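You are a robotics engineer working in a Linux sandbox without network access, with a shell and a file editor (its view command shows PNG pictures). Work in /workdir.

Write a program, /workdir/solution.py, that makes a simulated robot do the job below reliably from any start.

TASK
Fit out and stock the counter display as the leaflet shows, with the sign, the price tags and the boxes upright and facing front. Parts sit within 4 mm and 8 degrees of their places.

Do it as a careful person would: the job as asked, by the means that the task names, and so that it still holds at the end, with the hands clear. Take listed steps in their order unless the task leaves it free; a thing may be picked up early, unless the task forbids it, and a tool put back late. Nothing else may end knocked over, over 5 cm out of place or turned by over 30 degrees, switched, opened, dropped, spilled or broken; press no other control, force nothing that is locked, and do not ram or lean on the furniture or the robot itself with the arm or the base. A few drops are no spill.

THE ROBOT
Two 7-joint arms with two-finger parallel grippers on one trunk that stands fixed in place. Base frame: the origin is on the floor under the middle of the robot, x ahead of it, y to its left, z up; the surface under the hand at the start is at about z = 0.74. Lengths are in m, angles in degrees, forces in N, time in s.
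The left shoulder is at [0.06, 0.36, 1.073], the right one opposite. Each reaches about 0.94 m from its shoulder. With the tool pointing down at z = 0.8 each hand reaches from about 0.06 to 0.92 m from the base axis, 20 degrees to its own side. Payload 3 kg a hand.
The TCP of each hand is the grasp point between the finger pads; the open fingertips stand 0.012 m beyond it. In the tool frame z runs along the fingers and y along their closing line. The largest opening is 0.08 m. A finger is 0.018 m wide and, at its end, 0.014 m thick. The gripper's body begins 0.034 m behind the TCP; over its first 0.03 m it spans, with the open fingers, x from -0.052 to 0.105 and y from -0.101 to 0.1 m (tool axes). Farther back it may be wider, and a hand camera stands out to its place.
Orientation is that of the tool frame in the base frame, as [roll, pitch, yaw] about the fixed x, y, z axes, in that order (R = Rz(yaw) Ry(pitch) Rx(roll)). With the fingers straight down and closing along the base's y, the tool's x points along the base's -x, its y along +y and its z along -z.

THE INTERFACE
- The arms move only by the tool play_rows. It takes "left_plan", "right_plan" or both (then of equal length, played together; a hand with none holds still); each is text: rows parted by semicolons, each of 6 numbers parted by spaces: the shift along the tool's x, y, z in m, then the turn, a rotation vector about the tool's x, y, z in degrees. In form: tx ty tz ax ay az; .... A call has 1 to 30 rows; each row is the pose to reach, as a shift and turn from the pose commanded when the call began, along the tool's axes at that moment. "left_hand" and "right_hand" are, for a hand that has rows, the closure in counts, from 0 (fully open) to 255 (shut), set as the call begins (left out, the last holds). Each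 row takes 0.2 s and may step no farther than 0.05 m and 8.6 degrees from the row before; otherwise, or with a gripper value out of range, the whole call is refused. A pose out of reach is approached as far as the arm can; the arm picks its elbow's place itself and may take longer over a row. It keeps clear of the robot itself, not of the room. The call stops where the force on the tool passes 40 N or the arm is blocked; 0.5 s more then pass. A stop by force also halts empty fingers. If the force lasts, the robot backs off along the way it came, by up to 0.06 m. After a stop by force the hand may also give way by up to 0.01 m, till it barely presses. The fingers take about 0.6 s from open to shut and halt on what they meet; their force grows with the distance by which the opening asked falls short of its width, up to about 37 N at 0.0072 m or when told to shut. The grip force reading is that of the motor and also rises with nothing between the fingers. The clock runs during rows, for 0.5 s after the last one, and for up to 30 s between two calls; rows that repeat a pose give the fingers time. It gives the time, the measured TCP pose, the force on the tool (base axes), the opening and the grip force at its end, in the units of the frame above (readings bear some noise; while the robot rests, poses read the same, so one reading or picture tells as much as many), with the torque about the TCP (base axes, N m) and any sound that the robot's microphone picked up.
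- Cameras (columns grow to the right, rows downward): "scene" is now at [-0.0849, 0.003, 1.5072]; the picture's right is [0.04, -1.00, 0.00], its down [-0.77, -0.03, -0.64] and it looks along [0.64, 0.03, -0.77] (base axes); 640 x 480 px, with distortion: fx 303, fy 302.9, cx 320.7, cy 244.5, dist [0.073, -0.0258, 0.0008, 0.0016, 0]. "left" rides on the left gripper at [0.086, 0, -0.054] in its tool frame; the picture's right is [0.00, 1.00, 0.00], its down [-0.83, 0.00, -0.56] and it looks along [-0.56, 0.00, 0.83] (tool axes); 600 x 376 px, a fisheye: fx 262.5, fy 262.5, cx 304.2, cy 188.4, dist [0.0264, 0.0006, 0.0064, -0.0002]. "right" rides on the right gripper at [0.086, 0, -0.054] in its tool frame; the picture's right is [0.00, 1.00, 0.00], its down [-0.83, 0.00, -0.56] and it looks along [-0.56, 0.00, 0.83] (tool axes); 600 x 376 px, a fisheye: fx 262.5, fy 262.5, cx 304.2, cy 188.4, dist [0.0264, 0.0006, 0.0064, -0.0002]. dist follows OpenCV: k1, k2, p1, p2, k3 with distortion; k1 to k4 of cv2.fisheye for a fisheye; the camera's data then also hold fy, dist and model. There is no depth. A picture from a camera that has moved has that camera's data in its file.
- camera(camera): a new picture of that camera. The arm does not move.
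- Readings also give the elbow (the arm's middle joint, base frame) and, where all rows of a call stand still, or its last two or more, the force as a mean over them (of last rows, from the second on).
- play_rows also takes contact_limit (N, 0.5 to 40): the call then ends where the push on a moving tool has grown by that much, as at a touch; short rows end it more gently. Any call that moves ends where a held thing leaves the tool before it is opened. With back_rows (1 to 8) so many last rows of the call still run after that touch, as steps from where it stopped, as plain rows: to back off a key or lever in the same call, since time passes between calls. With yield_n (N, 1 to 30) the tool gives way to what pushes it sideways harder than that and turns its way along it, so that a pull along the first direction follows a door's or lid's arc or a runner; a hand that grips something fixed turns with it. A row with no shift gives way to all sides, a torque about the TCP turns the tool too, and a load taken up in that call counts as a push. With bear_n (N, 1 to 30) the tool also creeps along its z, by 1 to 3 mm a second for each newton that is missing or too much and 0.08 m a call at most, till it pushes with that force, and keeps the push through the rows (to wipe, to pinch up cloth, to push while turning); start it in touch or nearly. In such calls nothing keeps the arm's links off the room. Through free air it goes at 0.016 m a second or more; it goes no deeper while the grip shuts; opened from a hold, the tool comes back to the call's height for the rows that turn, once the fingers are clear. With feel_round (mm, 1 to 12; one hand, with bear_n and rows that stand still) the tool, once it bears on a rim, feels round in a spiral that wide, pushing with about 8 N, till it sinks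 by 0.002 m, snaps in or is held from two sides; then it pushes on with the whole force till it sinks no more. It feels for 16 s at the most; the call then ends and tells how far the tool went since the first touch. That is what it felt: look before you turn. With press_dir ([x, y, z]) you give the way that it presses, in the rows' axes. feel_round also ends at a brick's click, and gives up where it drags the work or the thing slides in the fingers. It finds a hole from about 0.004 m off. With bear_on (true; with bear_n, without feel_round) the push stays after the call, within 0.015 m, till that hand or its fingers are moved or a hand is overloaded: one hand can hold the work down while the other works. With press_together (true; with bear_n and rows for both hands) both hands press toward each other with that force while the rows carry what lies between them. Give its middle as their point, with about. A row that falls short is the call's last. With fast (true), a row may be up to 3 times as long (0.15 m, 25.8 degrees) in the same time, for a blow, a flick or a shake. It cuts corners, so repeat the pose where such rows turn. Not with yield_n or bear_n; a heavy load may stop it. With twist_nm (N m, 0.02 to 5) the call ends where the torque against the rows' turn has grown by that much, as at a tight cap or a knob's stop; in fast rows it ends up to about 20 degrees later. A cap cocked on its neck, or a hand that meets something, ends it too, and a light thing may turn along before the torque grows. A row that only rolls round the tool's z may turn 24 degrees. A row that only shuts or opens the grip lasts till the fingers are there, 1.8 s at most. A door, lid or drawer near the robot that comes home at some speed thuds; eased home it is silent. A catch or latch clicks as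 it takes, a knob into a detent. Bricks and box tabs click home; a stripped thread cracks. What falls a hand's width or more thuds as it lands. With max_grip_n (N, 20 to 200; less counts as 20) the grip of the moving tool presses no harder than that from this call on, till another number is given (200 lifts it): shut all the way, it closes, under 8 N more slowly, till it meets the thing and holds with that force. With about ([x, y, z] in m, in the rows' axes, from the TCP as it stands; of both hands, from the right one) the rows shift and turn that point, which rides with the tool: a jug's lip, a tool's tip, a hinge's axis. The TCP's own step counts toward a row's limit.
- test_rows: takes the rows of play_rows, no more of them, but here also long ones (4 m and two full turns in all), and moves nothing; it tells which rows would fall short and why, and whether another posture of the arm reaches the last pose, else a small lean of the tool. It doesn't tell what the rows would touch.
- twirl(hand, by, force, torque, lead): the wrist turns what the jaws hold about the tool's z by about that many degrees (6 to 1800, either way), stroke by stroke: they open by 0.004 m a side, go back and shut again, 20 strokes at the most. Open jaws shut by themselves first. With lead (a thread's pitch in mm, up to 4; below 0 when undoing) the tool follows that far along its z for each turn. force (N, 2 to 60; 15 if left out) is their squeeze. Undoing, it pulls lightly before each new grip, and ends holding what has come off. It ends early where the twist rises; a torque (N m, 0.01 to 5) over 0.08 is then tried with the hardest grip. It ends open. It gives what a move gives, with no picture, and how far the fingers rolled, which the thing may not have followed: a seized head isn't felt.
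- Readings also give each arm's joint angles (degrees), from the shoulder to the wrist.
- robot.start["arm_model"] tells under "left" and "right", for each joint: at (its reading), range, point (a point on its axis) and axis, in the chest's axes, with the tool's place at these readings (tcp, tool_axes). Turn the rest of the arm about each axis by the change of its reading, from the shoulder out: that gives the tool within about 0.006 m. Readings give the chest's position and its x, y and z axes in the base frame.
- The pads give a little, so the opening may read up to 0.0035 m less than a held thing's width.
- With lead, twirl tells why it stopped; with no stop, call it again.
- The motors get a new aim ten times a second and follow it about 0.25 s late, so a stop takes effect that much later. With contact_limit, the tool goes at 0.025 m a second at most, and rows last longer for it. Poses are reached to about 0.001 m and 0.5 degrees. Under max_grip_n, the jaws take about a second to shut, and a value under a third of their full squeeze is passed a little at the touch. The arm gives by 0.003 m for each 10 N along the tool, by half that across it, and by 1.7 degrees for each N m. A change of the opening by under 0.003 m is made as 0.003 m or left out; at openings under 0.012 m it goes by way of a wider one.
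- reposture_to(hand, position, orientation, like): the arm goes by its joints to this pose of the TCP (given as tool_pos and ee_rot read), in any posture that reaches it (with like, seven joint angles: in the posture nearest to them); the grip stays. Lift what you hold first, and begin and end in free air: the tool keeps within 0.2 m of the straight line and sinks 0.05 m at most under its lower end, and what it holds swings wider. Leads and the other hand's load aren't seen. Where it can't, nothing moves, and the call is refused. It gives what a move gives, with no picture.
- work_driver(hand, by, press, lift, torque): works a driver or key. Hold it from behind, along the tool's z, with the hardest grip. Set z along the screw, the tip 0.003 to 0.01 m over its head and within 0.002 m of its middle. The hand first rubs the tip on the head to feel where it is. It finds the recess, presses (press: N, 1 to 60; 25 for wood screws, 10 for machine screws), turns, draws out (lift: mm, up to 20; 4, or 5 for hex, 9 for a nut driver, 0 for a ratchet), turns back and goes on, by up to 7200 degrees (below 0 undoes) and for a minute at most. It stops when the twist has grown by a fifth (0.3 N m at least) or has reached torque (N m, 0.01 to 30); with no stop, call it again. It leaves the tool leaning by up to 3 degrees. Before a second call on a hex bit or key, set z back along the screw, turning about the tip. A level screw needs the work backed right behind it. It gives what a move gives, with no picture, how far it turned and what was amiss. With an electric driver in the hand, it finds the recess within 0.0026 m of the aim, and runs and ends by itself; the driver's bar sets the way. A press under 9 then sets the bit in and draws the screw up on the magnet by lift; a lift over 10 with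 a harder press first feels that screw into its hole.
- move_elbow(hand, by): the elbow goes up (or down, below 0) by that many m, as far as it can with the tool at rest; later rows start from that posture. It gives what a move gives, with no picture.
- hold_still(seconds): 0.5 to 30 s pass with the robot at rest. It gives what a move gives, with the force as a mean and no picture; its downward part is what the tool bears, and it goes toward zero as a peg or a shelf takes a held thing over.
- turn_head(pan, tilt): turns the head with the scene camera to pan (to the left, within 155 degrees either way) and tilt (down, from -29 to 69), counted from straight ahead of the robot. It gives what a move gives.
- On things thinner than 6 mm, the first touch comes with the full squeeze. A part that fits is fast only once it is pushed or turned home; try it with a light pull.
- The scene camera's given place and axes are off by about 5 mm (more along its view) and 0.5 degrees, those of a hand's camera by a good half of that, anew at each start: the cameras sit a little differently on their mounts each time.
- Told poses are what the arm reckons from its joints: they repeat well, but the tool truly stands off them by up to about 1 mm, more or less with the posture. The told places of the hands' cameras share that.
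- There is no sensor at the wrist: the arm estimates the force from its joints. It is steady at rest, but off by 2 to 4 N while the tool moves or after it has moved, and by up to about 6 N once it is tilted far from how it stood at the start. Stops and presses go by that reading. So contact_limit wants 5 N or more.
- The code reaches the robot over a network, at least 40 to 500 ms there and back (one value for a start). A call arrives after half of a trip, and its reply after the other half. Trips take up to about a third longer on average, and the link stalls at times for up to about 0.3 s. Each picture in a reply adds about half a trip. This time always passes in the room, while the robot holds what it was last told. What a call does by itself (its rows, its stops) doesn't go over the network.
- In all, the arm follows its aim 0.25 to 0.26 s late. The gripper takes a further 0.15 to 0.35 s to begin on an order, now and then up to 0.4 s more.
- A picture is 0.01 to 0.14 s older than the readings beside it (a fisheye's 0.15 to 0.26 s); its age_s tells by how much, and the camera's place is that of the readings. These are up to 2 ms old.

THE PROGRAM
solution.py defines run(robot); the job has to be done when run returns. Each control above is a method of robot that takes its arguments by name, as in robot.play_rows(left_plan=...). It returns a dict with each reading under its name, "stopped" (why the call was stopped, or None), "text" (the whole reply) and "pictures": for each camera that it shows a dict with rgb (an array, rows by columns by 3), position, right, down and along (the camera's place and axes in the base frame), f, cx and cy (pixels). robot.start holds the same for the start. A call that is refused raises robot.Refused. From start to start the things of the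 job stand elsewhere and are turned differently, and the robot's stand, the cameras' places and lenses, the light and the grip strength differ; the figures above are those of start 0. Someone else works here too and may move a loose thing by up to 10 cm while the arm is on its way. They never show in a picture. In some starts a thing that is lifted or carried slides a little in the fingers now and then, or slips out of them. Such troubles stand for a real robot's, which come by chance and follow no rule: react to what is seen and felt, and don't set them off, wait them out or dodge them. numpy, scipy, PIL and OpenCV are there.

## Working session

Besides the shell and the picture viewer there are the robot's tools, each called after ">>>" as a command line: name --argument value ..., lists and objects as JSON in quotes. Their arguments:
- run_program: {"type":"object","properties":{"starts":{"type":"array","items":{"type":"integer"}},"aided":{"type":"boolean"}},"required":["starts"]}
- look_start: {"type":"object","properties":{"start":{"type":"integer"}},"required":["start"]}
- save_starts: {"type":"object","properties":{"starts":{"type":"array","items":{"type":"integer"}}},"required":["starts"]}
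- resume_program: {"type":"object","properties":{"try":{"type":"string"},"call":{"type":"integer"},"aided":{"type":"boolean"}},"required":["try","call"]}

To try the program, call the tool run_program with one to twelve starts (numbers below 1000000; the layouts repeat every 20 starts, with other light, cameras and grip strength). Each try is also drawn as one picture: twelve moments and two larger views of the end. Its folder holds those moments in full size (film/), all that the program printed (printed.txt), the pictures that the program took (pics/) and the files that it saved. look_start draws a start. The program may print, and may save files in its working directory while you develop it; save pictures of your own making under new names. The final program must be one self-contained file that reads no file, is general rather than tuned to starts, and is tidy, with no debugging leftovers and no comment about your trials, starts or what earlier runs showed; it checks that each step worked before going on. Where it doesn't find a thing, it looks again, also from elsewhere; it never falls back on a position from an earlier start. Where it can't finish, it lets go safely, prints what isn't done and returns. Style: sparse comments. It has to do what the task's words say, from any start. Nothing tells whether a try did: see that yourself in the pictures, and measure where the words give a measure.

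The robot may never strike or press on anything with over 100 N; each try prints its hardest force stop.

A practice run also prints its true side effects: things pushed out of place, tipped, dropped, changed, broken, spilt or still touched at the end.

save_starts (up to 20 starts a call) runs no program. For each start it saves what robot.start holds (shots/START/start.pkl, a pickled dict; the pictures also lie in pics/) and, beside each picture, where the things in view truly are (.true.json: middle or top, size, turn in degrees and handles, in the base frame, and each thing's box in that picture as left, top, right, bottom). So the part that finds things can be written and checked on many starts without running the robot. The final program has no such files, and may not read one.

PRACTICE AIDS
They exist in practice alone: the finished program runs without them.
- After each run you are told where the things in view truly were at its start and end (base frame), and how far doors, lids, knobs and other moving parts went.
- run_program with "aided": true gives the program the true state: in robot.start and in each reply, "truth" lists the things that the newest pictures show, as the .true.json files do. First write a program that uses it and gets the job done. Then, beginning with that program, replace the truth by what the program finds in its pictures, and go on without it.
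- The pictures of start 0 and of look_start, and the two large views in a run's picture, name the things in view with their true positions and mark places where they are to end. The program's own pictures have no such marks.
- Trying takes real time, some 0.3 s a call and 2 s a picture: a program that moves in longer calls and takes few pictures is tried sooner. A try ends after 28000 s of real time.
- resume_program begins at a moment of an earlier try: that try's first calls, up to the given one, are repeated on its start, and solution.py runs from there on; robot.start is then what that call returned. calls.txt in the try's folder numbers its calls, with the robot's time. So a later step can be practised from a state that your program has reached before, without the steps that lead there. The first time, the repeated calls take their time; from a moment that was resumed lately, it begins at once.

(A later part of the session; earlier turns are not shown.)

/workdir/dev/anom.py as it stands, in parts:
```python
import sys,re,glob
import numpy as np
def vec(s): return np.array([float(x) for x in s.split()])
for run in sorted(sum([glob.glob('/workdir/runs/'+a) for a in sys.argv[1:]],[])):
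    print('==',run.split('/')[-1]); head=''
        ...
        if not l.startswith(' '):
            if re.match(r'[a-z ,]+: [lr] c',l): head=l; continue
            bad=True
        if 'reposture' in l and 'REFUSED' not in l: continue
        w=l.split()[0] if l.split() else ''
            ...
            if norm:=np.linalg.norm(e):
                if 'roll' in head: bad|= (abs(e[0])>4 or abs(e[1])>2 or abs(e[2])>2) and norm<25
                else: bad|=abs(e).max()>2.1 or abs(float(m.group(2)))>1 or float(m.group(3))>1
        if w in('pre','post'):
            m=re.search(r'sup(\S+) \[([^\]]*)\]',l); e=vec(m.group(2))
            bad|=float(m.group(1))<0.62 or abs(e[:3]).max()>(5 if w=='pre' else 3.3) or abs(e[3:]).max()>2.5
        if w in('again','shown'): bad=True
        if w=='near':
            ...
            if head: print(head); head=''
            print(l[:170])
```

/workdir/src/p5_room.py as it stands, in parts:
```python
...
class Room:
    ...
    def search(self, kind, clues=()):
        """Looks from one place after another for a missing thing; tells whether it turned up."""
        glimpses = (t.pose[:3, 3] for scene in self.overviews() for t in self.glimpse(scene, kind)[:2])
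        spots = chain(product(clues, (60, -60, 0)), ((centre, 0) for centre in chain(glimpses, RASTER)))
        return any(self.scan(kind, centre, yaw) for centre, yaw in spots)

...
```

>>> run_program --starts '[87,88,61,63,64,65,66,69,70,71,72,73]' --aided true

```text
start 87: the program ran to its end; ended at 1778 s after 740 calls; force stops 0; side effects: none; picture: runs/015_start87/film.png
truly, at the start (base frame, m): counter display middle [0.741, 0.135, 0.797], turned 2.0 degrees; white price tag middle [0.305, 0.07, 0.779], turned -89.0 degrees; red price tag middle [0.302, 0.29, 0.779], turned -89.0 degrees; yellow price tag middle [0.306, -0.04, 0.779], turned -89.0 degrees; green price tag middle [0.303, 0.18, 0.779], turned -89.0 degrees; shelf divider middle [0.36, 0.301, 0.784], turned -89.0 degrees; shelf divider middle [0.364, -0.049, 0.784], turned -89.0 degrees; header sign middle [0.362, 0.126, 0.825], turned -89.0 degrees; mini cling film roll middle [0.401, 0.456, 0.767], turned 1.0 degrees; mini cling film roll middle [0.403, 0.544, 0.767], turned -3.0 degrees; mini cling film roll middle [0.405, 0.632, 0.767], turned 0.0 degrees; mini cling film box middle [0.626, 0.43, 0.766], turned 0.0 degrees; mini cling film box middle [0.627, 0.505, 0.766], turned -2.0 degrees; mini cling film box middle [0.629, 0.58, 0.766], turned -1.0 degrees; mini cling film box middle [0.631, 0.655, 0.766], turned -3.0 degrees; snack bag roll middle [0.467, -0.212, 0.767], turned -177.0 degrees
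truly, at the end (base frame, m): counter display middle [0.741, 0.135, 0.797], turned 2.0 degrees; white price tag middle [0.634, -0.016, 0.777], turned 2.0 degrees; red price tag middle [0.858, -0.007, 0.777], turned 3.0 degrees; yellow price tag middle [0.628, 0.132, 0.838], turned 2.0 degrees; green price tag middle [0.854, 0.141, 0.838], turned 3.0 degrees; shelf divider middle [0.738, 0.21, 0.859], turned -87.0 degrees; shelf divider middle [0.744, 0.061, 0.798], turned -87.0 degrees; header sign middle [0.735, 0.282, 0.9], turned 2.0 degrees; mini cling film roll middle [0.633, 0.057, 0.82], turned 2.0 degrees; mini cling film roll middle [0.631, 0.025, 0.787], turned 2.0 degrees; mini cling film roll middle [0.629, 0.089, 0.787], turned 2.0 degrees; mini cling film box middle [0.624, 0.238, 0.847], turned 2.0 degrees; mini cling film box middle [0.624, 0.239, 0.892], turned 1.0 degrees; mini cling film box middle [0.628, 0.176, 0.892], turned 2.0 degrees; mini cling film box middle [0.627, 0.174, 0.847], turned 2.0 degrees; snack bag roll middle [0.854, 0.098, 0.787], turned -178.0 degrees
The display is fitted out and stocked.

start 88: the program ran to its end; ended at 1480 s after 666 calls; force stops 0; side effects: none; picture: runs/015_start88/film.png
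truly, at the start (base frame, m): counter display middle [0.723, 0.112, 0.797], turned -8.0 degrees; white price tag middle [0.355, 0.069, 0.779], turned -91.0 degrees; red price tag middle [0.358, 0.289, 0.779], turned -91.0 degrees; yellow price tag middle [0.353, -0.041, 0.779], turned -91.0 degrees; green price tag middle [0.356, 0.179, 0.779], turned -91.0 degrees; shelf divider middle [0.416, 0.298, 0.784], turned -91.0 degrees; shelf divider middle [0.411, -0.052, 0.784], turned -91.0 degrees; header sign middle [0.414, 0.123, 0.825], turned -91.0 degrees; mini cling film roll middle [0.43, 0.453, 0.767], turned 4.0 degrees; mini cling film roll middle [0.426, 0.54, 0.767], turned 0.0 degrees; mini cling film roll middle [0.422, 0.628, 0.767], turned 3.0 degrees; mini cling film box middle [0.655, 0.442, 0.766], turned 3.0 degrees; mini cling film box middle [0.652, 0.517, 0.766], turned 1.0 degrees; mini cling film box middle [0.649, 0.592, 0.766], turned 3.0 degrees; mini cling film box middle [0.645, 0.667, 0.766], turned 1.0 degrees; snack bag roll middle [0.416, -0.204, 0.767], turned -180.0 degrees
truly, at the end (base frame, m): counter display middle [0.723, 0.112, 0.797], turned -8.0 degrees; white price tag middle [0.591, -0.017, 0.777], turned -8.0 degrees; red price tag middle [0.814, -0.049, 0.777], turned -8.0 degrees; yellow price tag middle [0.612, 0.129, 0.838], turned -8.0 degrees; green price tag middle [0.835, 0.097, 0.838], turned -8.0 degrees; shelf divider middle [0.734, 0.186, 0.859], turned -98.0 degrees; shelf divider middle [0.713, 0.04, 0.798], turned -98.0 degrees; header sign middle [0.744, 0.257, 0.9], turned -8.0 degrees; mini cling film roll middle [0.604, 0.086, 0.787], turned 172.0 degrees; mini cling film roll middle [0.602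, 0.055, 0.821], turned -8.0 degrees; mini cling film roll middle [0.598, 0.023, 0.787], turned 172.0 degrees; mini cling film box middle [0.627, 0.234, 0.847], turned -8.0 degrees; mini cling film box middle [0.626, 0.235, 0.892], turned -10.0 degrees; mini cling film box middle [0.618, 0.17, 0.892], turned -8.0 degrees; mini cling film box middle [0.618, 0.17, 0.847], turned -8.0 degrees; snack bag roll middle [0.823, 0.023, 0.82], turned -8.0 degrees
The display is fitted out and stocked.

start 61: the program ran to its end; ended at 1452 s after 686 calls; force stops 0; side effects: none; picture: runs/015_start61/film.png
truly, at the start (base frame, m): counter display middle [0.605, 0.03, 0.797], turned -95.0 degrees; white price tag middle [0.304, -0.023, 0.779], turned -92.0 degrees; red price tag middle [0.313, 0.196, 0.779], turned -92.0 degrees; yellow price tag middle [0.3, -0.133, 0.779], turned -92.0 degrees; green price tag middle [0.309, 0.087, 0.779], turned -92.0 degrees; shelf divider middle [0.371, 0.204, 0.784], turned -92.0 degrees; shelf divider middle [0.357, -0.146, 0.784], turned -92.0 degrees; header sign middle [0.364, 0.029, 0.825], turned -92.0 degrees; mini cling film roll middle [0.432, 0.364, 0.767], turned 2.0 degrees; mini cling film roll middle [0.432, 0.452, 0.767], turned -2.0 degrees; mini cling film roll middle [0.432, 0.54, 0.767], turned 1.0 degrees; mini cling film box middle [0.657, 0.343, 0.766], turned 1.0 degrees; mini cling film box middle [0.657, 0.418, 0.766], turned -1.0 degrees; mini cling film box middle [0.657, 0.493, 0.766], turned 0.0 degrees; mini cling film box middle [0.657, 0.568, 0.766], turned -2.0 degrees; snack bag roll middle [0.513, -0.305, 0.767], turned -176.0 degrees
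truly, at the end (base frame, m): counter display middle [0.605, 0.03, 0.797], turned -95.0 degrees; white price tag middle [0.468, 0.155, 0.777], turned -95.0 degrees; red price tag middle [0.45, -0.07, 0.777], turned -95.0 degrees; yellow price tag middle [0.616, 0.143, 0.838], turned -95.0 degrees; green price tag middle [0.597, -0.081, 0.838], turned -95.0 degrees; shelf divider middle [0.532, 0.036, 0.798], turned -5.0 degrees; shelf divider middle [0.68, 0.024, 0.859], turned -5.0 degrees; header sign middle [0.752, 0.018, 0.9], turned -95.0 degrees; mini cling film roll middle [0.573, 0.147, 0.787], turned -95.0 degrees; mini cling film roll middle [0.509, 0.152, 0.787], turned 85.0 degrees; mini cling film roll middle [0.541, 0.149, 0.82], turned -95.0 degrees; mini cling film box middle [0.659, 0.137, 0.892], turned -94.0 degrees; mini cling film box middle [0.723, 0.133, 0.892], turned -96.0 degrees; mini cling film box middle [0.658, 0.14, 0.847], turned -95.0 degrees; mini cling film box middle [0.721, 0.134, 0.847], turned -95.0 degrees; snack bag roll middle [0.554, -0.079, 0.787], turned -95.0 degrees
box, front: stopped in row 7 (left hand): the held thing left the tool; the commanded pose is now the measured one
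The display is fitted out and stocked.

start 63: the program ran to its end; ended at 1329 s after 645 calls; force stops 0; side effects: none; picture: runs/015_start63/film.png
truly, at the start (base frame, m): counter display middle [0.675, 0.076, 0.797], turned -90.0 degrees; white price tag middle [0.371, 0.005, 0.779], turned -94.0 degrees; red price tag middle [0.385, 0.224, 0.779], turned -94.0 degrees; yellow price tag middle [0.364, -0.105, 0.779], turned -94.0 degrees; green price tag middle [0.378, 0.115, 0.779], turned -94.0 degrees; shelf divider middle [0.443, 0.231, 0.784], turned -94.0 degrees; shelf divider middle [0.421, -0.119, 0.784], turned -94.0 degrees; header sign middle [0.432, 0.056, 0.825], turned -94.0 degrees; mini cling film roll middle [0.47, 0.405, 0.767], turned 6.0 degrees; mini cling film roll middle [0.465, 0.492, 0.767], turned 2.0 degrees; mini cling film roll middle [0.459, 0.58, 0.767], turned 5.0 degrees; mini cling film box middle [0.696, 0.398, 0.766], turned 5.0 degrees; mini cling film box middle [0.691, 0.473, 0.766], turned 3.0 degrees; mini cling film box middle [0.687, 0.548, 0.766], turned 4.0 degrees; mini cling film box middle [0.682, 0.623, 0.766], turned 2.0 degrees; snack bag roll middle [0.529, -0.272, 0.767], turned -178.0 degrees
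truly, at the end (base frame, m): counter display middle [0.675, 0.076, 0.797], turned -90.0 degrees; white price tag middle [0.529, 0.188, 0.777], turned -89.0 degrees; red price tag middle [0.53, -0.037, 0.777], turned -90.0 degrees; yellow price tag middle [0.677, 0.189, 0.838], turned -90.0 degrees; green price tag middle [0.678, -0.036, 0.838], turned -90.0 degrees; shelf divider middle [0.751, 0.077, 0.859], turned -179.0 degrees; shelf divider middle [0.602, 0.076, 0.798], turned -180.0 degrees; header sign middle [0.822, 0.077, 0.9], turned -90.0 degrees; mini cling film roll middle [0.633, 0.19, 0.787], turned 90.0 degrees; mini cling film roll middle [0.601, 0.19, 0.821], turned -90.0 degrees; mini cling film roll middle [0.569, 0.189, 0.787], turned -90.0 degrees; mini cling film box middle [0.719, 0.191, 0.892], turned -90.0 degrees; mini cling film box middle [0.718, 0.19, 0.847], turned -90.0 degrees; mini cling film box middle [0.782, 0.189, 0.892], turned -92.0 degrees; snack bag roll middle [0.634, -0.038, 0.787], turned -90.0 degrees; snack bag roll middle [0.603, -0.038, 0.82], turned -90.0 degrees
The display is fitted out and stocked.

start 64: the program ran to its end; ended at 1506 s after 659 calls; force stops 0; side effects: none; picture: runs/015_start64/film.png
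truly, at the start (base frame, m): counter display middle [0.58, 0.059, 0.797], turned -90.0 degrees; white price tag middle [0.314, 0.021, 0.779], turned -88.0 degrees; red price tag middle [0.305, 0.241, 0.779], turned -88.0 degrees; yellow price tag middle [0.319, -0.089, 0.779], turned -88.0 degrees; green price tag middle [0.31, 0.131, 0.779], turned -88.0 degrees; shelf divider middle [0.363, 0.254, 0.784], turned -88.0 degrees; shelf divider middle [0.377, -0.096, 0.784], turned -88.0 degrees; header sign middle [0.37, 0.079, 0.825], turned -88.0 degrees; mini cling film roll middle [0.41, 0.409, 0.767], turned 4.0 degrees; mini cling film roll middle [0.407, 0.497, 0.767], turned 0.0 degrees; mini cling film roll middle [0.404, 0.585, 0.767], turned 3.0 degrees; mini cling film box middle [0.636, 0.397, 0.766], turned 3.0 degrees; mini cling film box middle [0.633, 0.472, 0.766], turned 1.0 degrees; mini cling film box middle [0.631, 0.547, 0.766], turned 3.0 degrees; mini cling film box middle [0.628, 0.622, 0.766], turned 1.0 degrees; snack bag roll middle [0.4, -0.257, 0.767], turned -177.0 degrees
truly, at the end (base frame, m): counter display middle [0.58, 0.059, 0.797], turned -90.0 degrees; white price tag middle [0.433, 0.171, 0.777], turned -90.0 degrees; red price tag middle [0.434, -0.055, 0.777], turned -90.0 degrees; yellow price tag middle [0.581, 0.171, 0.838], turned -90.0 degrees; green price tag middle [0.582, -0.053, 0.838], turned -89.0 degrees; shelf divider middle [0.506, 0.058, 0.798], turned 0.0 degrees; shelf divider middle [0.655, 0.06, 0.859], turned 0.0 degrees; header sign middle [0.726, 0.059, 0.9], turned -90.0 degrees; mini cling film roll middle [0.537, 0.173, 0.787], turned 90.0 degrees; mini cling film roll middle [0.505,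 0.172, 0.82], turned -90.0 degrees; mini cling film roll middle [0.474, 0.17, 0.787], turned -90.0 degrees; mini cling film box middle [0.623, 0.172, 0.892], turned -89.0 degrees; mini cling film box middle [0.622, 0.171, 0.847], turned -89.0 degrees; mini cling film box middle [0.686, 0.172, 0.892], turned -90.0 degrees; snack bag roll middle [0.539, -0.056, 0.787], turned 90.0 degrees; snack bag roll middle [0.475, -0.055, 0.787], turned 90.0 degrees
The display is fitted out and stocked.

start 65: the program ran to its end; ended at 1748 s after 787 calls; force stops 0; side effects: none; picture: runs/015_start65/film.png
truly, at the start (base frame, m): counter display middle [0.577, 0.054, 0.797], turned -91.0 degrees; white price tag middle [0.316, -0.004, 0.779], turned -88.0 degrees; red price tag middle [0.309, 0.216, 0.779], turned -88.0 degrees; yellow price tag middle [0.319, -0.114, 0.779], turned -88.0 degrees; green price tag middle [0.312, 0.106, 0.779], turned -88.0 degrees; shelf divider middle [0.367, 0.228, 0.784], turned -88.0 degrees; shelf divider middle [0.378, -0.122, 0.784], turned -88.0 degrees; header sign middle [0.372, 0.053, 0.825], turned -88.0 degrees; mini cling film roll middle [0.414, 0.41, 0.767], turned 0.0 degrees; mini cling film roll middle [0.417, 0.498, 0.767], turned -4.0 degrees; mini cling film roll middle [0.42, 0.586, 0.767], turned -1.0 degrees; mini cling film box middle [0.639, 0.382, 0.766], turned -1.0 degrees; mini cling film box middle [0.641, 0.457, 0.766], turned -3.0 degrees; mini cling film box middle [0.643, 0.532, 0.766], turned -1.0 degrees; mini cling film box middle [0.646, 0.607, 0.766], turned -3.0 degrees; snack bag roll middle [0.452, -0.283, 0.767], turned -178.0 degrees
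truly, at the end (base frame, m): counter display middle [0.577, 0.054, 0.797], turned -91.0 degrees; white price tag middle [0.316, -0.004, 0.779], turned -88.0 degrees; red price tag middle [0.308, 0.216, 0.779], turned -88.0 degrees; yellow price tag middle [0.582, 0.166, 0.838], turned -91.0 degrees; green price tag middle [0.576, -0.059, 0.838], turned -91.0 degrees; shelf divider middle [0.504, 0.055, 0.798], turned -1.0 degrees; shelf divider middle [0.652, 0.052, 0.859], turned 179.0 degrees; header sign middle [0.724, 0.05, 0.9], turned -91.0 degrees; mini cling film roll middle [0.414, 0.41, 0.767], turned 0.0 degrees; mini cling film roll middle [0.417, 0.498, 0.767], turned -4.0 degrees; mini cling film roll middle [0.42, 0.586, 0.767], turned -1.0 degrees; mini cling film box middle [0.639, 0.382, 0.766], turned -1.0 degrees; mini cling film box middle [0.641, 0.457, 0.766], turned -3.0 degrees; mini cling film box middle [0.643, 0.532, 0.766], turned -1.0 degrees; mini cling film box middle [0.646, 0.607, 0.766], turned -3.0 degrees; snack bag roll middle [0.452, -0.283, 0.767], turned -178.0 degrees
green tag: stopped in row 13 (right hand): the held thing left the tool; the commanded pose is now the measured one
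green tag: it was not found
green tag: it was not found
green tag: it was not found
green tag: it was not found
green tag: it was not found
green tag: it was not found
green tag: it was not found
Stopping: gave up on the green tag
Not done: green tag; white tag; red tag; box, back; box, front; box, top back; box, top front; green roll, back; green roll, front; green roll, top; red roll, back; red roll, front; silver roll, back; silver roll, front; red roll, top; silver roll, top

start 66: the program ran to its end; ended at 1468 s after 695 calls; force stops 0; side effects: none; picture: runs/015_start66/film.png
truly, at the start (base frame, m): counter display middle [0.584, 0.145, 0.797], turned -91.0 degrees; white price tag middle [0.314, 0.073, 0.779], turned -90.0 degrees; red price tag middle [0.314, 0.293, 0.779], turned -90.0 degrees; yellow price tag middle [0.314, -0.037, 0.779], turned -90.0 degrees; green price tag middle [0.314, 0.183, 0.779], turned -90.0 degrees; shelf divider middle [0.372, 0.303, 0.784], turned -90.0 degrees; shelf divider middle [0.372, -0.047, 0.784], turned -90.0 degrees; header sign middle [0.372, 0.128, 0.825], turned -90.0 degrees; mini cling film roll middle [0.412, 0.467, 0.767], turned 0.0 degrees; mini cling film roll middle [0.415, 0.555, 0.767], turned -4.0 degrees; mini cling film roll middle [0.417, 0.643, 0.767], turned -1.0 degrees; mini cling film box middle [0.637, 0.44, 0.766], turned -1.0 degrees; mini cling film box middle [0.639, 0.515, 0.766], turned -3.0 degrees; mini cling film box middle [0.641, 0.59, 0.766], turned -1.0 degrees; mini cling film box middle [0.643, 0.665, 0.766], turned -3.0 degrees; snack bag roll middle [0.428, -0.205, 0.767], turned 178.0 degrees
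truly, at the end (base frame, m): counter display middle [0.584, 0.144, 0.797], turned -90.0 degrees; white price tag middle [0.438, 0.258, 0.777], turned -91.0 degrees; red price tag middle [0.437, 0.032, 0.777], turned -90.0 degrees; yellow price tag middle [0.586, 0.257, 0.838], turned -90.0 degrees; green price tag middle [0.585, 0.032, 0.838], turned -90.0 degrees; shelf divider middle [0.511, 0.145, 0.798], turned 0.0 degrees; shelf divider middle [0.658, 0.144, 0.859], turned 180.0 degrees; header sign middle [0.731, 0.143, 0.9], turned -90.0 degrees; mini cling film roll middle [0.511, 0.257, 0.82], turned -90.0 degrees; mini cling film roll middle [0.479, 0.257, 0.787], turned 90.0 degrees; mini cling film roll middle [0.543, 0.257, 0.787], turned -90.0 degrees; mini cling film box middle [0.628, 0.254, 0.892], turned -91.0 degrees; mini cling film box middle [0.628, 0.256, 0.847], turned -90.0 degrees; mini cling film box middle [0.693, 0.254, 0.892], turned -92.0 degrees; snack bag roll middle [0.51, 0.032, 0.82], turned 90.0 degrees; snack bag roll middle [0.478, 0.032, 0.787], turned 90.0 degrees
box, front: stopped in row 5 (left hand): the held thing left the tool; the commanded pose is now the measured one
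box, top front: stopped in row 7 (left hand): the held thing left the tool; the commanded pose is now the measured one
The display is fitted out and stocked.

start 69: the program ran to its end; ended at 1602 s after 671 calls; force stops 0; side effects: none; picture: runs/015_start69/film.png
truly, at the start (base frame, m): counter display middle [0.631, 0.111, 0.797], turned -90.0 degrees; white price tag middle [0.367, 0.069, 0.779], turned -90.0 degrees; red price tag middle [0.368, 0.289, 0.779], turned -90.0 degrees; yellow price tag middle [0.367, -0.041, 0.779], turned -90.0 degrees; green price tag middle [0.368, 0.179, 0.779], turned -90.0 degrees; shelf divider middle [0.426, 0.298, 0.784], turned -90.0 degrees; shelf divider middle [0.425, -0.052, 0.784], turned -90.0 degrees; header sign middle [0.425, 0.123, 0.825], turned -90.0 degrees; mini cling film roll middle [0.464, 0.45, 0.767], turned 3.0 degrees; mini cling film roll middle [0.462, 0.538, 0.767], turned -1.0 degrees; mini cling film roll middle [0.46, 0.626, 0.767], turned 2.0 degrees; mini cling film box middle [0.689, 0.433, 0.766], turned 2.0 degrees; mini cling film box middle [0.688, 0.508, 0.766], turned 0.0 degrees; mini cling film box middle [0.686, 0.583, 0.766], turned 2.0 degrees; mini cling film box middle [0.685, 0.658, 0.766], turned 0.0 degrees; snack bag roll middle [0.499, -0.198, 0.767], turned -178.0 degrees
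truly, at the end (base frame, m): counter display middle [0.631, 0.111, 0.797], turned -90.0 degrees; white price tag middle [0.485, 0.224, 0.777], turned -90.0 degrees; red price tag middle [0.485, -0.001, 0.777], turned -90.0 degrees; yellow price tag middle [0.633, 0.224, 0.838], turned -90.0 degrees; green price tag middle [0.632, -0.001, 0.838], turned -90.0 degrees; shelf divider middle [0.558, 0.111, 0.798], turned 0.0 degrees; shelf divider middle [0.705, 0.111, 0.859], turned -180.0 degrees; header sign middle [0.778, 0.111, 0.9], turned -90.0 degrees; mini cling film roll middle [0.526, 0.224, 0.787], turned 90.0 degrees; mini cling film roll middle [0.558, 0.225, 0.82], turned -90.0 degrees; mini cling film roll middle [0.589, 0.225, 0.787], turned -90.0 degrees; mini cling film box middle [0.673, 0.224, 0.892], turned -90.0 degrees; mini cling film box middle [0.674, 0.225, 0.847], turned -90.0 degrees; mini cling film box middle [0.737, 0.222, 0.892], turned -91.0 degrees; mini cling film box middle [0.738, 0.223, 0.847], turned -90.0 degrees; snack bag roll middle [0.589, -0.001, 0.787], turned -90.0 degrees
The display is fitted out and stocked.

start 70: the program ran to its end; ended at 433 s after 174 calls; force stops 0; side effects: none; picture: runs/015_start70/film.png
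truly, at the start (base frame, m): counter display middle [0.613, 0.019, 0.797], turned -93.0 degrees; white price tag middle [0.327, -0.029, 0.779], turned -90.0 degrees; red price tag middle [0.329, 0.191, 0.779], turned -90.0 degrees; yellow price tag middle [0.327, -0.139, 0.779], turned -90.0 degrees; green price tag middle [0.328, 0.081, 0.779], turned -90.0 degrees; shelf divider middle [0.387, 0.201, 0.784], turned -90.0 degrees; shelf divider middle [0.385, -0.149, 0.784], turned -90.0 degrees; header sign middle [0.386, 0.026, 0.825], turned -90.0 degrees; mini cling film roll middle [0.4, 0.379, 0.767], turned 0.0 degrees; mini cling film roll middle [0.403, 0.467, 0.767], turned -4.0 degrees; mini cling film roll middle [0.407, 0.555, 0.767], turned -1.0 degrees; mini cling film box middle [0.624, 0.351, 0.766], turned -1.0 degrees; mini cling film box middle [0.627, 0.426, 0.766], turned -3.0 degrees; mini cling film box middle [0.63, 0.501, 0.766], turned -2.0 degrees; mini cling film box middle [0.632, 0.576, 0.766], turned -4.0 degrees; snack bag roll middle [0.5, -0.33, 0.767], turned -177.0 degrees
truly, at the end (base frame, m): counter display middle [0.613, 0.019, 0.797], turned -93.0 degrees; white price tag middle [0.327, -0.029, 0.779], turned -90.0 degrees; red price tag middle [0.328, 0.191, 0.779], turned -90.0 degrees; yellow price tag middle [0.326, -0.139, 0.779], turned -90.0 degrees; green price tag middle [0.327, 0.081, 0.779], turned -90.0 degrees; shelf divider middle [0.54, 0.023, 0.798], turned -3.0 degrees; shelf divider middle [0.687, 0.016, 0.859], turned 177.0 degrees; header sign middle [0.762, 0.015, 0.913], turned -93.0 degrees; mini cling film roll middle [0.4, 0.379, 0.767], turned 0.0 degrees; mini cling film roll middle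 [0.403, 0.467, 0.767], turned -4.0 degrees; mini cling film roll middle [0.407, 0.555, 0.767], turned -1.0 degrees; mini cling film box middle [0.624, 0.351, 0.766], turned -1.0 degrees; mini cling film box middle [0.627, 0.426, 0.766], turned -3.0 degrees; mini cling film box middle [0.63, 0.501, 0.766], turned -2.0 degrees; mini cling film box middle [0.632, 0.576, 0.766], turned -4.0 degrees; snack bag roll middle [0.5, -0.33, 0.767], turned -177.0 degrees
sign: no hand can take it there
sign: no hand can take it there
sign: no hand can take it there
sign: no hand can take it there
sign: no hand can take it there
sign: no hand can take it there
sign: no hand can take it there
Stopping: gave up on the sign
Not done: sign; yellow tag; green tag; white tag; red tag; box, back; box, front; box, top back; box, top front; green roll, back; green roll, front; green roll, top; red roll, back; red roll, front; silver roll, back; silver roll, front; red roll, top; silver roll, top

start 71: the program ran to its end; ended at 839 s after 397 calls; force stops 0; side effects: none; picture: runs/015_start71/film.png
truly, at the start (base frame, m): counter display middle [0.632, 0.096, 0.797], turned -91.0 degrees; white price tag middle [0.373, 0.02, 0.779], turned -90.0 degrees; red price tag middle [0.373, 0.24, 0.779], turned -90.0 degrees; yellow price tag middle [0.373, -0.09, 0.779], turned -90.0 degrees; green price tag middle [0.373, 0.13, 0.779], turned -90.0 degrees; shelf divider middle [0.431, 0.25, 0.784], turned -90.0 degrees; shelf divider middle [0.431, -0.1, 0.784], turned -90.0 degrees; header sign middle [0.431, 0.075, 0.825], turned -90.0 degrees; mini cling film roll middle [0.469, 0.413, 0.767], turned 1.0 degrees; mini cling film roll middle [0.471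, 0.501, 0.767], turned -3.0 degrees; mini cling film roll middle [0.473, 0.589, 0.767], turned 0.0 degrees; mini cling film box middle [0.693, 0.387, 0.766], turned 0.0 degrees; mini cling film box middle [0.695, 0.462, 0.766], turned -2.0 degrees; mini cling film box middle [0.697, 0.537, 0.766], turned -1.0 degrees; mini cling film box middle [0.698, 0.612, 0.766], turned -3.0 degrees; snack bag roll middle [0.464, -0.256, 0.767], turned -178.0 degrees
truly, at the end (base frame, m): counter display middle [0.632, 0.096, 0.797], turned -91.0 degrees; white price tag middle [0.488, 0.212, 0.777], turned -91.0 degrees; red price tag middle [0.483, -0.012, 0.777], turned -91.0 degrees; yellow price tag middle [0.636, 0.209, 0.838], turned -91.0 degrees; green price tag middle [0.631, -0.017, 0.838], turned -92.0 degrees; shelf divider middle [0.559, 0.098, 0.798], turned -2.0 degrees; shelf divider middle [0.706, 0.095, 0.859], turned 178.0 degrees; header sign middle [0.779, 0.093, 0.9], turned -91.0 degrees; mini cling film roll middle [0.469, 0.413, 0.767], turned 1.0 degrees; mini cling film roll middle [0.471, 0.501, 0.767], turned -3.0 degrees; mini cling film roll middle [0.473, 0.589, 0.767], turned 0.0 degrees; mini cling film box middle [0.681, 0.387, 0.766], turned -4.0 degrees; mini cling film box middle [0.739, 0.207, 0.892], turned -91.0 degrees; mini cling film box middle [0.679, 0.209, 0.847], turned -91.0 degrees; mini cling film box middle [0.742, 0.206, 0.847], turned -91.0 degrees; snack bag roll middle [0.464, -0.256, 0.767], turned -178.0 degrees
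box, front: stopped in row 8 (left hand): the held thing left the tool; the commanded pose is now the measured one
box, top front: stopped in row 10 (left hand): the held thing left the tool; the commanded pose is now the measured one
box, top front: no hand can take it there
box, top front: no hand can take it there
box, top front: no hand can take it there
box, top front: no hand can take it there
box, top front: no hand can take it there
box, top front: no hand can take it there
box, top front: no hand can take it there
Stopping: gave up on the box, top front
Not done: box, top front; green roll, back; green roll, front; green roll, top; red roll, back; red roll, front; silver roll, back; silver roll, front; red roll, top; silver roll, top

start 72: the program ran to its end; ended at 1406 s after 657 calls; force stops 0; side effects: none; picture: runs/015_start72/film.png
truly, at the start (base frame, m): counter display middle [0.65, 0.175, 0.797], turned -87.0 degrees; white price tag middle [0.358, 0.076, 0.779], turned -90.0 degrees; red price tag middle [0.359, 0.296, 0.779], turned -90.0 degrees; yellow price tag middle [0.358, -0.034, 0.779], turned -90.0 degrees; green price tag middle [0.358, 0.186, 0.779], turned -90.0 degrees; shelf divider middle [0.417, 0.306, 0.784], turned -90.0 degrees; shelf divider middle [0.416, -0.044, 0.784], turned -90.0 degrees; header sign middle [0.416, 0.131, 0.825], turned -90.0 degrees; mini cling film roll middle [0.473, 0.517, 0.767], turned 5.0 degrees; mini cling film roll middle [0.468, 0.605, 0.767], turned 1.0 degrees; mini cling film roll middle [0.464, 0.693, 0.767], turned 4.0 degrees; mini cling film box middle [0.698, 0.508, 0.766], turned 4.0 degrees; mini cling film box middle [0.695, 0.583, 0.766],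 turned 2.0 degrees; mini cling film box middle [0.691, 0.658, 0.766], turned 3.0 degrees; mini cling film box middle [0.687, 0.733, 0.766], turned 1.0 degrees; snack bag roll middle [0.583, -0.155, 0.767], turned -178.0 degrees
truly, at the end (base frame, m): counter display middle [0.649, 0.175, 0.797], turned -87.0 degrees; white price tag middle [0.497, 0.279, 0.777], turned -87.0 degrees; red price tag middle [0.51, 0.056, 0.777], turned -87.0 degrees; yellow price tag middle [0.645, 0.287, 0.838], turned -87.0 degrees; green price tag middle [0.657, 0.064, 0.838], turned -87.0 degrees; shelf divider middle [0.724, 0.179, 0.859], turned 3.0 degrees; shelf divider middle [0.576, 0.172, 0.798], turned -177.0 degrees; header sign middle [0.796, 0.184, 0.9], turned -87.0 degrees; mini cling film roll middle [0.57, 0.284, 0.821], turned 93.0 degrees; mini cling film roll middle [0.602, 0.286, 0.787], turned -87.0 degrees; mini cling film roll middle [0.539, 0.283, 0.787], turned -86.0 degrees; mini cling film box middle [0.688, 0.29, 0.892], turned -87.0 degrees; mini cling film box middle [0.688, 0.29, 0.847], turned -86.0 degrees; mini cling film box middle [0.752, 0.293, 0.892], turned -88.0 degrees; mini cling film box middle [0.751, 0.294, 0.847], turned -87.0 degrees; snack bag roll middle [0.582, 0.058, 0.821], turned -87.0 degrees
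The display is fitted out and stocked.

start 73: the program ran to its end; ended at 1620 s after 780 calls; force stops 0; side effects: none; picture: runs/015_start73/film.png
truly, at the start (base frame, m): counter display middle [0.599, 0.038, 0.797], turned -87.0 degrees; white price tag middle [0.298, -0.023, 0.779], turned -90.0 degrees; red price tag middle [0.297, 0.197, 0.779], turned -90.0 degrees; yellow price tag middle [0.298, -0.133, 0.779], turned -90.0 degrees; green price tag middle [0.297, 0.087, 0.779], turned -90.0 degrees; shelf divider middle [0.355, 0.207, 0.784], turned -90.0 degrees; shelf divider middle [0.356, -0.143, 0.784], turned -90.0 degrees; header sign middle [0.356, 0.032, 0.825], turned -90.0 degrees; mini cling film roll middle [0.408, 0.356, 0.767], turned 1.0 degrees; mini cling film roll middle [0.409, 0.444, 0.767], turned -3.0 degrees; mini cling film roll middle [0.41, 0.532, 0.767], turned 0.0 degrees; mini cling film box middle [0.633, 0.333, 0.766], turned 0.0 degrees; mini cling film box middle [0.634, 0.408, 0.766], turned -2.0 degrees; mini cling film box middle [0.635, 0.483, 0.766], turned 0.0 degrees; mini cling film box middle [0.635, 0.558, 0.766], turned -2.0 degrees; snack bag roll middle [0.445, -0.329, 0.767], turned -175.0 degrees
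truly, at the end (base frame, m): counter display middle [0.599, 0.038, 0.797], turned -87.0 degrees; white price tag middle [0.447, 0.142, 0.777], turned -87.0 degrees; red price tag middle [0.459, -0.082, 0.777], turned -87.0 degrees; yellow price tag middle [0.595, 0.15, 0.838], turned -87.0 degrees; green price tag middle [0.607, -0.074, 0.838], turned -87.0 degrees; shelf divider middle [0.525, 0.034, 0.798], turned 3.0 degrees; shelf divider middle [0.673, 0.042, 0.859], turned -177.0 degrees; header sign middle [0.746, 0.045, 0.9], turned -87.0 degrees; mini cling film roll middle [0.488, 0.145, 0.787], turned 93.0 degrees; mini cling film roll middle [0.551, 0.15, 0.787], turned 93.0 degrees; mini cling film roll middle [0.52, 0.148, 0.82], turned -87.0 degrees; mini cling film box middle [0.639, 0.152, 0.892], turned -87.0 degrees; mini cling film box middle [0.637, 0.153, 0.847], turned -87.0 degrees; mini cling film box middle [0.702, 0.157, 0.892], turned -89.0 degrees; snack bag roll middle [0.563, -0.079, 0.787], turned -87.0 degrees; snack bag roll middle [0.5, -0.082, 0.787], turned 93.0 degrees
box, back: stopped in row 11 (left hand): the held thing left the tool; the commanded pose is now the measured one
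The display is fitted out and stocked.
```

```bash
cd /workdir; python3 - <<'EOF'
s=open('dev/anom.py').read()
s=s.replace("head=l; continue","head=cur=l; continue").replace("if 'roll' in head:","if 'roll' in cur:").replace("head=''\n    for","head=cur=''\n    for")
s=s.replace("if w in('again','shown'): bad=True","if w in('shown',): bad=True\n        if w=='again':\n            m=re.search(r'sup(\\S+) \\[([^\\]]*)\\]',l); e=vec(m.group(2)); bad|=float(m.group(1))<0.55 or abs(e[:3]).max()>4.5 or abs(e[3:]).max()>2.5")
s=s.replace("bad|=float(m.group(1))<0.62 or abs(e[:3]).max()>(5 if w=='pre' else 3.3)","bad|=float(m.group(1))<0.5 or abs(e[:3]).max()>(5 if w=='pre' else 4)")
s=s.replace("bad|=abs(e).max()>2.1 or abs(float(m.group(2)))>1 or float(m.group(3))>1","bad|=abs(e).max()>2.9 or abs(float(m.group(2)))>2 or (float(m.group(3))>2 and w!='watch')")
s=s.replace("abs(e[1])>2 or abs(e[2])>2","abs(e[1])>3 or abs(e[2])>3")
s=s.replace("if 'reposture' in l and 'REFUSED' not in l: continue","if 'reposture' in l or 'hold_still' in l or ' STOP ' in l and 'held thing' in l or 'SETBACK stopped' in l or l.startswith('real'): continue")
s=s.replace("print(l[:170])","l=l.replace('; the commanded pose is now the measured one','')\n            if l[l.find('#'):]!=last[last.find('#'):]: print(l[:150])\n            last=l").replace("import numpy as np\n","import numpy as np\nlast=''\n")
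open('dev/anom.py','w').write(s)
EOF
python3 dev/anom.py '015_*' | grep -v ' scan '
```

```text
== 015_start61
green tag: r c1.0 s1 cam+1 ln-0 rl0 rel[-0 0] t=352
  watch p40 #191 op2.6 F[0.2 1.2 2.4] true[-4.7 0.9 -8.4] y0 t0 d[4.3 -0.3 0.1 0.2 0.0 -0.1]
  shown p41 #200 sup0.91 [-2.5 -0.0 -7.3 0.0 0.5 0.0] e1.00 true[-1.4 -0.7 -1.1] y0 t1
  watch p43 #204 op2.6 F[0.2 0.7 0.9] true[-1.3 0.2 -1.4] y-0 t1 d[0.9 -0.0 -7.2 -0.1 0.5 -0.3]
  watch p44 #210 op2.3 F[1.5 0.0 2.6] true[-0.9 0.4 -0.9] y-0 t0 d[0.9 -0.1 -7.2 -0.2 0.5 -0.3]
box, front: l c3.4 s-33 cam-1 ln0 rl0 rel[-0 0] t=637
  note p66 #331 CARRY stopped in row 7 (left hand): the held thing left the tool
silver roll, front: l c3.3 s-50 cam-1 ln0 rl12 rel[-5 6] t=1249
  pre p122 #601 sup0.87 [-5.1 0.8 -0.1 0.0 -0.2 0.0] e0.69 true[0.5 0.2 0.3] y0 t45
  again p123 #603 sup0.87 [-5.1 1.0 0.5 -0.0 -0.2 0.1] e0.67 true[0.6 -0.0 -0.3] y0 t45
== 015_start63
green tag: r c1.1 s1 cam+1 ln-0 rl0 rel[0 0] t=324
  down p42 #191 short16.6 F[-1.6 -0.9 0.1] stopped in row 7 (right hand): q[23 40 6 91 -4 49 -60]
red tag: r c1.3 s0 cam+1 ln-0 rl0 rel[0 0] t=457
  watch p55 #259 op2.6 F[-0.2 0.1 1.2] true[3.2 0.7 0.7] y0 t0 d[-1.7 0.2 -0.2 -0.1 -0.1 -0.1]
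silver roll, top: l c3.1 s-24 cam-1 ln-1 rl14 rel[-6 7] t=1250
  near p132 #614 sup0.62 [2.7 -0.1 -0.1 -0.0 0.0 -0.0] e0.22 true[-3.6 -0.9 0.4] y0 t45
== 015_start64
white tag: l c1.0 s4 cam-1 ln-2 rl0 rel[0 0] t=448
  down p47 #236 short16.0 F[-0.7 -1.5 -0.7] stopped in row 6 (left hand):  q[39 14 -10 151 1 16 -62]
red tag: r c4.1 s7 cam+1 ln-0 rl0 rel[0 0] t=525
  down p53 #273 short16.1 F[-1.7 1.0 2.1] stopped in row 6 (right hand): q[41 19 -2 141 2 20 -53]
silver roll, back: l c9.7 s-70 cam-1 ln-1 rl34 rel[-9 12] t=1197
  again p111 #545 sup0.93 [-4.8 0.7 0.7 -0.0 0.1 -0.0] e0.79 true[2.6 0.4 -0.5] y-0 t75
== 015_start65
green tag: r c1.1 s1 cam+1 ln-0 rl0 rel[-0 0] t=326
  note p39 #181 CARRY stopped in row 13 (right hand): the held thing left the tool
green tag: l c9.4 s10 cam-1 ln-36 rl0 rel[-0 0] t=474
  pre p58 #238 sup0.27 [-3.6 0.2 -0.0 0.0 -0.0 -0.3] e0.24
  again p59 #244 sup0.16 [-4.0 0.1 0.0 0.0 -0.0 -0.5] e0.15
  note p100 #359 SETBACK it was not found
  note p119 #412 SETBACK it was not found
  note p138 #465 SETBACK it was not found
  note p157 #518 SETBACK it was not found
green tag: r c10.3 s12 cam-1 ln-26 rl0 rel[-0 0] t=1220
  pre p173 #564 sup0.19 [-4.9 1.8 -0.0 -0.0 0.0 1.4] e0.17
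  again p174 #566 sup0.11 [-8.9 2.4 -0.0 0.0 -0.0 -1.9] e0.09
  note p215 #680 SETBACK it was not found
  note p234 #733 SETBACK it was not found
  note p253 #786 SETBACK it was not found
== 015_start66
white tag: r c1.2 s-0 cam+1 ln5 rl0 rel[0 0] t=394
  down p47 #222 short17.7 F[0.2 0.2 1.9] stopped in row 6 (right hand): q[57 53 2 75 -5 55 -28]
  down p47 #223 short17.6 F[-0.6 -0.4 2.4] stopped in row 6 (right hand): q[57 53 2 76 -5 55 -27]
  down p48 #229 short19.6 F[0.2 0.6 1.5] stopped in row 4 (right hand): q[57 53 2 75 -5 55 -27]
  down p48 #230 short19.3 F[0.1 0.1 1.5] stopped in row 6 (right hand): q[57 54 3 75 -6 56 -28]
red tag: l c4.3 s14 cam-1 ln-29 rl0 rel[0 0] t=483
  down p55 #271 short16.1 F[-0.3 -0.1 0.7] stopped in row 5 (left hand):  q[34 31 15 117 -32 59 -20]
box, front: l c4.8 s-32 cam-1 ln0 rl0 rel[-0 0] t=617
  note p65 #322 CARRY stopped in row 5 (left hand): the held thing left the tool
box, top front: l c3.9 s-88 cam-1 ln0 rl0 rel[0 0] t=773
  note p81 #397 CARRY stopped in row 7 (left hand): the held thing left the tool
red roll, top: r c2.4 s27 cam+1 ln-0 rl11 rel[0 8] t=1328
  slide p136 #652 m0.75 [-0.5 1.6 4.1]
  watch p136 #652 op41.8 F[1.6 -0.1 0.1] true[-1.0 -1.1 0.4] y0 t86 d[-0.1 0.0 -3.4 0.0 -4.1 -0.0]
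== 015_start69
white tag: l c0.9 s2 cam-1 ln0 rl0 rel[0 0] t=455
  down p47 #226 short16.1 F[-0.2 -0.1 0.4] stopped in row 5 (left hand):  q[30 16 -10 147 9 17 -78]
box, top front: l c5.0 s-87 cam-1 ln9 rl0 rel[0 0] t=796
  near p75 #359 sup0.73 [-4.1 -0.4 -0.4 0.0 -0.0 0.5] e0.94 true[3.6 -0.9 0.4] y-0 t0
green roll, top: r c5.0 s87 cam+1 ln-3 rl0 rel[0 0] t=1021
  pre p96 #451 sup0.89 [-5.3 -0.2 -0.1 -0.0 -0.0 -0.1] e1.00
  again p97 #453 sup0.85 [-5.0 -0.1 0.0 -0.0 -0.2 -0.0] e0.94
silver roll, front: l c3.1 s-50 cam-1 ln-0 rl8 rel[-5 7] t=1369
  pre p122 #577 sup0.93 [-5.1 0.6 -0.1 -0.0 -0.2 0.0] e0.74 true[1.9 -0.9 0.3] y-0 t75
  again p123 #579 sup0.94 [-4.7 0.4 0.8 0.0 -0.1 0.1] e0.84 true[1.5 -0.7 -0.6] y-0 t75
== 015_start70
sign: l c1.3 s-30 cam-1 ln3 rl0 rel[0 0] t=243
  watch p29 #127 op2.6 F[-0.4 0.6 -1.0] true[3.3 -0.3 0.3] y0 t0 d[-2.0 -0.1 -0.2 -0.0 0.1 0.0]
  down p29 #131 short26.1 F[0.5 0.8 -2.0] stopped in row 9 (left hand):  q[18 48 10 61 -4 71 -67]
  down p29 #132 short23.0 F[-1.0 0.5 -3.3] stopped in row 8 (left hand):  q[17 48 10 61 -4 70 -68]
  post p30 #137 sup0.22 [-2.4 2.4 0.1 -0.0 -0.1 -1.7] e0.25 true[0.6 0.3 14.2] y1 t8
  again p31 #139 sup0.61 [-1.3 1.7 0.3 -0.0 -6.7 -0.0] e0.67 true[-0.5 1.0 14.0] y-0 t8
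  note p31 #139 MISPLACED [-1.3 1.7 0.3 -0.0 -6.7 -0.0]
sign: l c2.0 s-27 cam-1 ln4 rl0 rel[0 0] t=314
  post p32 #141 sup0.57 [-1.1 2.9 0.1 -0.0 -0.2 0.3] e0.40 true[0.5 -1.9 14.0] y-1 t8
  again p33 #147 sup0.47 [0.3 2.8 0.1 -0.0 -0.0 0.4] e0.68 true[-0.8 -1.8 13.9] y-1 t8
  note p41 #172 SETBACK no hand can take it there
== 015_start71
yellow tag: l c1.1 s-1 cam-1 ln0 rl0 rel[0 0] t=290
  down p35 #161 short16.8 F[0.4 -0.7 0.4] stopped in row 6 (left hand):  q[19 25 -4 118 3 38 -79]
green tag: r c1.2 s1 cam+1 ln-0 rl0 rel[-0 0] t=347
  down p41 #195 short17.5 F[-2.1 -0.2 0.5] stopped in row 6 (right hand): q[35 35 -4 100 4 45 -60]
white tag: l c0.9 s-0 cam-1 ln0 rl0 rel[0 0] t=415
  down p47 #232 short15.8 F[-0.1 0.0 1.6] stopped in row 6 (left hand):  q[14 17 4 146 -5 18 -68]
box, front: l c4.4 s-32 cam-1 ln0 rl0 rel[0 0] t=601
  note p63 #313 CARRY stopped in row 8 (left hand): the held thing left the tool
box, top front: l c5.4 s-79 cam-1 ln10 rl0 rel[0 0] t=759
  note p79 #389 CARRY stopped in row 10 (left hand): the held thing left the tool
  note p80 #395 SETBACK no hand can take it there
== 015_start72
white tag: l c1.0 s2 cam-1 ln0 rl0 rel[-0 -0] t=437
  down p47 #235 short16.1 F[0.2 0.7 0.3] stopped in row 6 (left hand):  q[8 16 3 147 -3 17 -74]
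  down p47 #236 short15.1 F[-0.6 0.4 -0.2] stopped in row 5 (left hand):  q[8 16 3 147 -3 17 -73]
  down p48 #242 short17.5 F[-0.6 -0.3 0.3] stopped in row 5 (left hand):  q[7 16 3 147 -4 17 -73]
  down p48 #243 short17.5 F[-1.0 -0.2 1.3] stopped in row 5 (left hand):  q[7 16 3 147 -3 18 -74]
red tag: l c2.4 s10 cam-1 ln-12 rl0 rel[-0 -0] t=526
  down p55 #281 short16.3 F[-2.8 0.2 1.5] stopped in row 6 (left hand):  q[20 30 17 119 -27 42 -30]
green roll, front: r c3.3 s46 cam+1 ln-0 rl-0 rel[-4 4] t=879
  again p88 #436 sup0.90 [-4.6 -0.0 -0.7 -0.0 0.3 -0.0] e0.96
silver roll, front: l c3.4 s-49 cam-1 ln-0 rl9 rel[-4 4] t=1213
  slide p122 #589 m0.90 [-0.1 -0.1 3.4]
== 015_start73
sign: l c1.1 s-24 cam-1 ln0 rl0 rel[0 0] t=266
  down p34 #152 short27.0 F[-1.3 2.0 1.2] stopped in row 9 (left hand):  q[18 41 7 71 -5 68 -62]
  down p34 #153 short23.8 F[-1.4 2.3 1.6] stopped in row 7 (left hand):  q[17 41 8 72 -5 67 -62]
  post p35 #158 sup0.23 [-4.4 2.7 0.0 -0.0 -0.0 -0.3] e0.25 true[-3.2 -3.1 13.1] y0 t8
  again p36 #160 sup0.98 [-7.5 1.3 14.2 -0.0 -7.6 0.0] e1.00 true[-0.1 -1.6 -1.0] y-0 t8
  note p36 #160 MISPLACED [-7.5 1.3 14.2 -0.0 -7.6 0.0]
sign: l c1.6 s-24 cam-1 ln0 rl0 rel[0 0] t=329
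  post p37 #162 sup0.99 [0.5 -0.0 -0.0 -0.0 -0.0 0.1] e0.80 true[-0.6 -1.6 -1.1] y-0 t8
  gripped p39 #174 op2.7 F[-0.6 0.4 -1.5] true[-0.5 -0.9 -1.0] y-0 t8 d[0.0 0.0 0.0 0.0 0.0 -0.0]
box, back: l c1.9 s-46 cam-1 ln0 rl0 rel[0 0] t=634
  note p69 #342 CARRY stopped in row 11 (left hand): the held thing left the tool
green roll, top: r c1.4 s35 cam+1 ln-0 rl0 rel[0 0] t=1004
  sight p111 #534 sup0.39/259 [-1.4 1.3 -0.1 0.1]
red roll, back: l c6.9 s67 cam+1 ln-1 rl28 rel[-4 9] t=1052
  pre p113 #546 sup0.72 [2.5 -1.4 -0.1 0.0 0.1 0.0] e0.41 true[-5.6 0.8 0.4] y0 t75
silver roll, top: l c6.8 s-66 cam-1 ln0 rl14 rel[-4 6] t=1428
  pre p145 #703 sup0.40 [0.6 -3.0 0.0 -0.0 -0.0 2.7] e0.03
  again p146 #705 sup0.27 [8.0 -3.1 5.6 0.0 5.0 3.1] e0.02
silver roll, top: r c3.3 s29 cam+1 ln2 rl14 rel[-6 6] t=1480
  pre p150 #720 sup0.18 [-0.1 0.3 0.0 0.0 -0.0 0.3] e0.14
  again p151 #722 sup0.12 [7.8 0.2 -0.0 0.0 -0.0 0.4] e0.11
silver roll, top: l c3.4 s-25 cam-1 ln-0 rl15 rel[-3 8] t=1548
  pre p160 #746 sup0.71 [0.6 0.7 -0.0 0.0 0.0 0.0] e0.19 true[-24.6 0.9 0.2] y-0 t90
  again p161 #748 sup0.72 [-9.2 0.8 0.8 0.0 0.1 0.1] e0.03 true[-14.8 0.8 -0.6] y-0 t90
== 015_start87
red tag: r c4.1 s-17 cam+1 ln26 rl0 rel[0 -0] t=582
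  sight p56 #293 sup0.37/129 [-3.6 -1.6 -0.4 0.4]
silver roll, back: l c6.5 s-68 cam-1 ln1 rl33 rel[-8 11] t=1488
  slide p128 #633 m0.78 [-2.0 4.0 7.6]
  watch p128 #633 op45.6 F[-1.4 0.5 -3.3] true[-3.3 -4.1 6.4] y-2 t56 d[1.0 -0.5 -12.9 0.0 7.6 -0.3]
silver roll, front: l c3.6 s-53 cam-1 ln0 rl10 rel[-2 3] t=1558
  slide p134 #663 m0.91 [-0.3 -0.9 4.1]
  watch p134 #663 op45.6 F[-1.0 0.5 -2.2] true[-1.5 0.4 -2.4] y-0 t33 d[-0.1 -0.2 -2.8 -0.0 4.1 -0.3]
== 015_start88
red roll, top: r c2.9 s-46 cam-1 ln7 rl11 rel[0 7] t=1334
  again p130 #639 sup0.50 [-1.9 -1.2 0.4 0.0 0.1 0.1] e0.51 true[0.2 0.9 -1.1] y-0 t58
```

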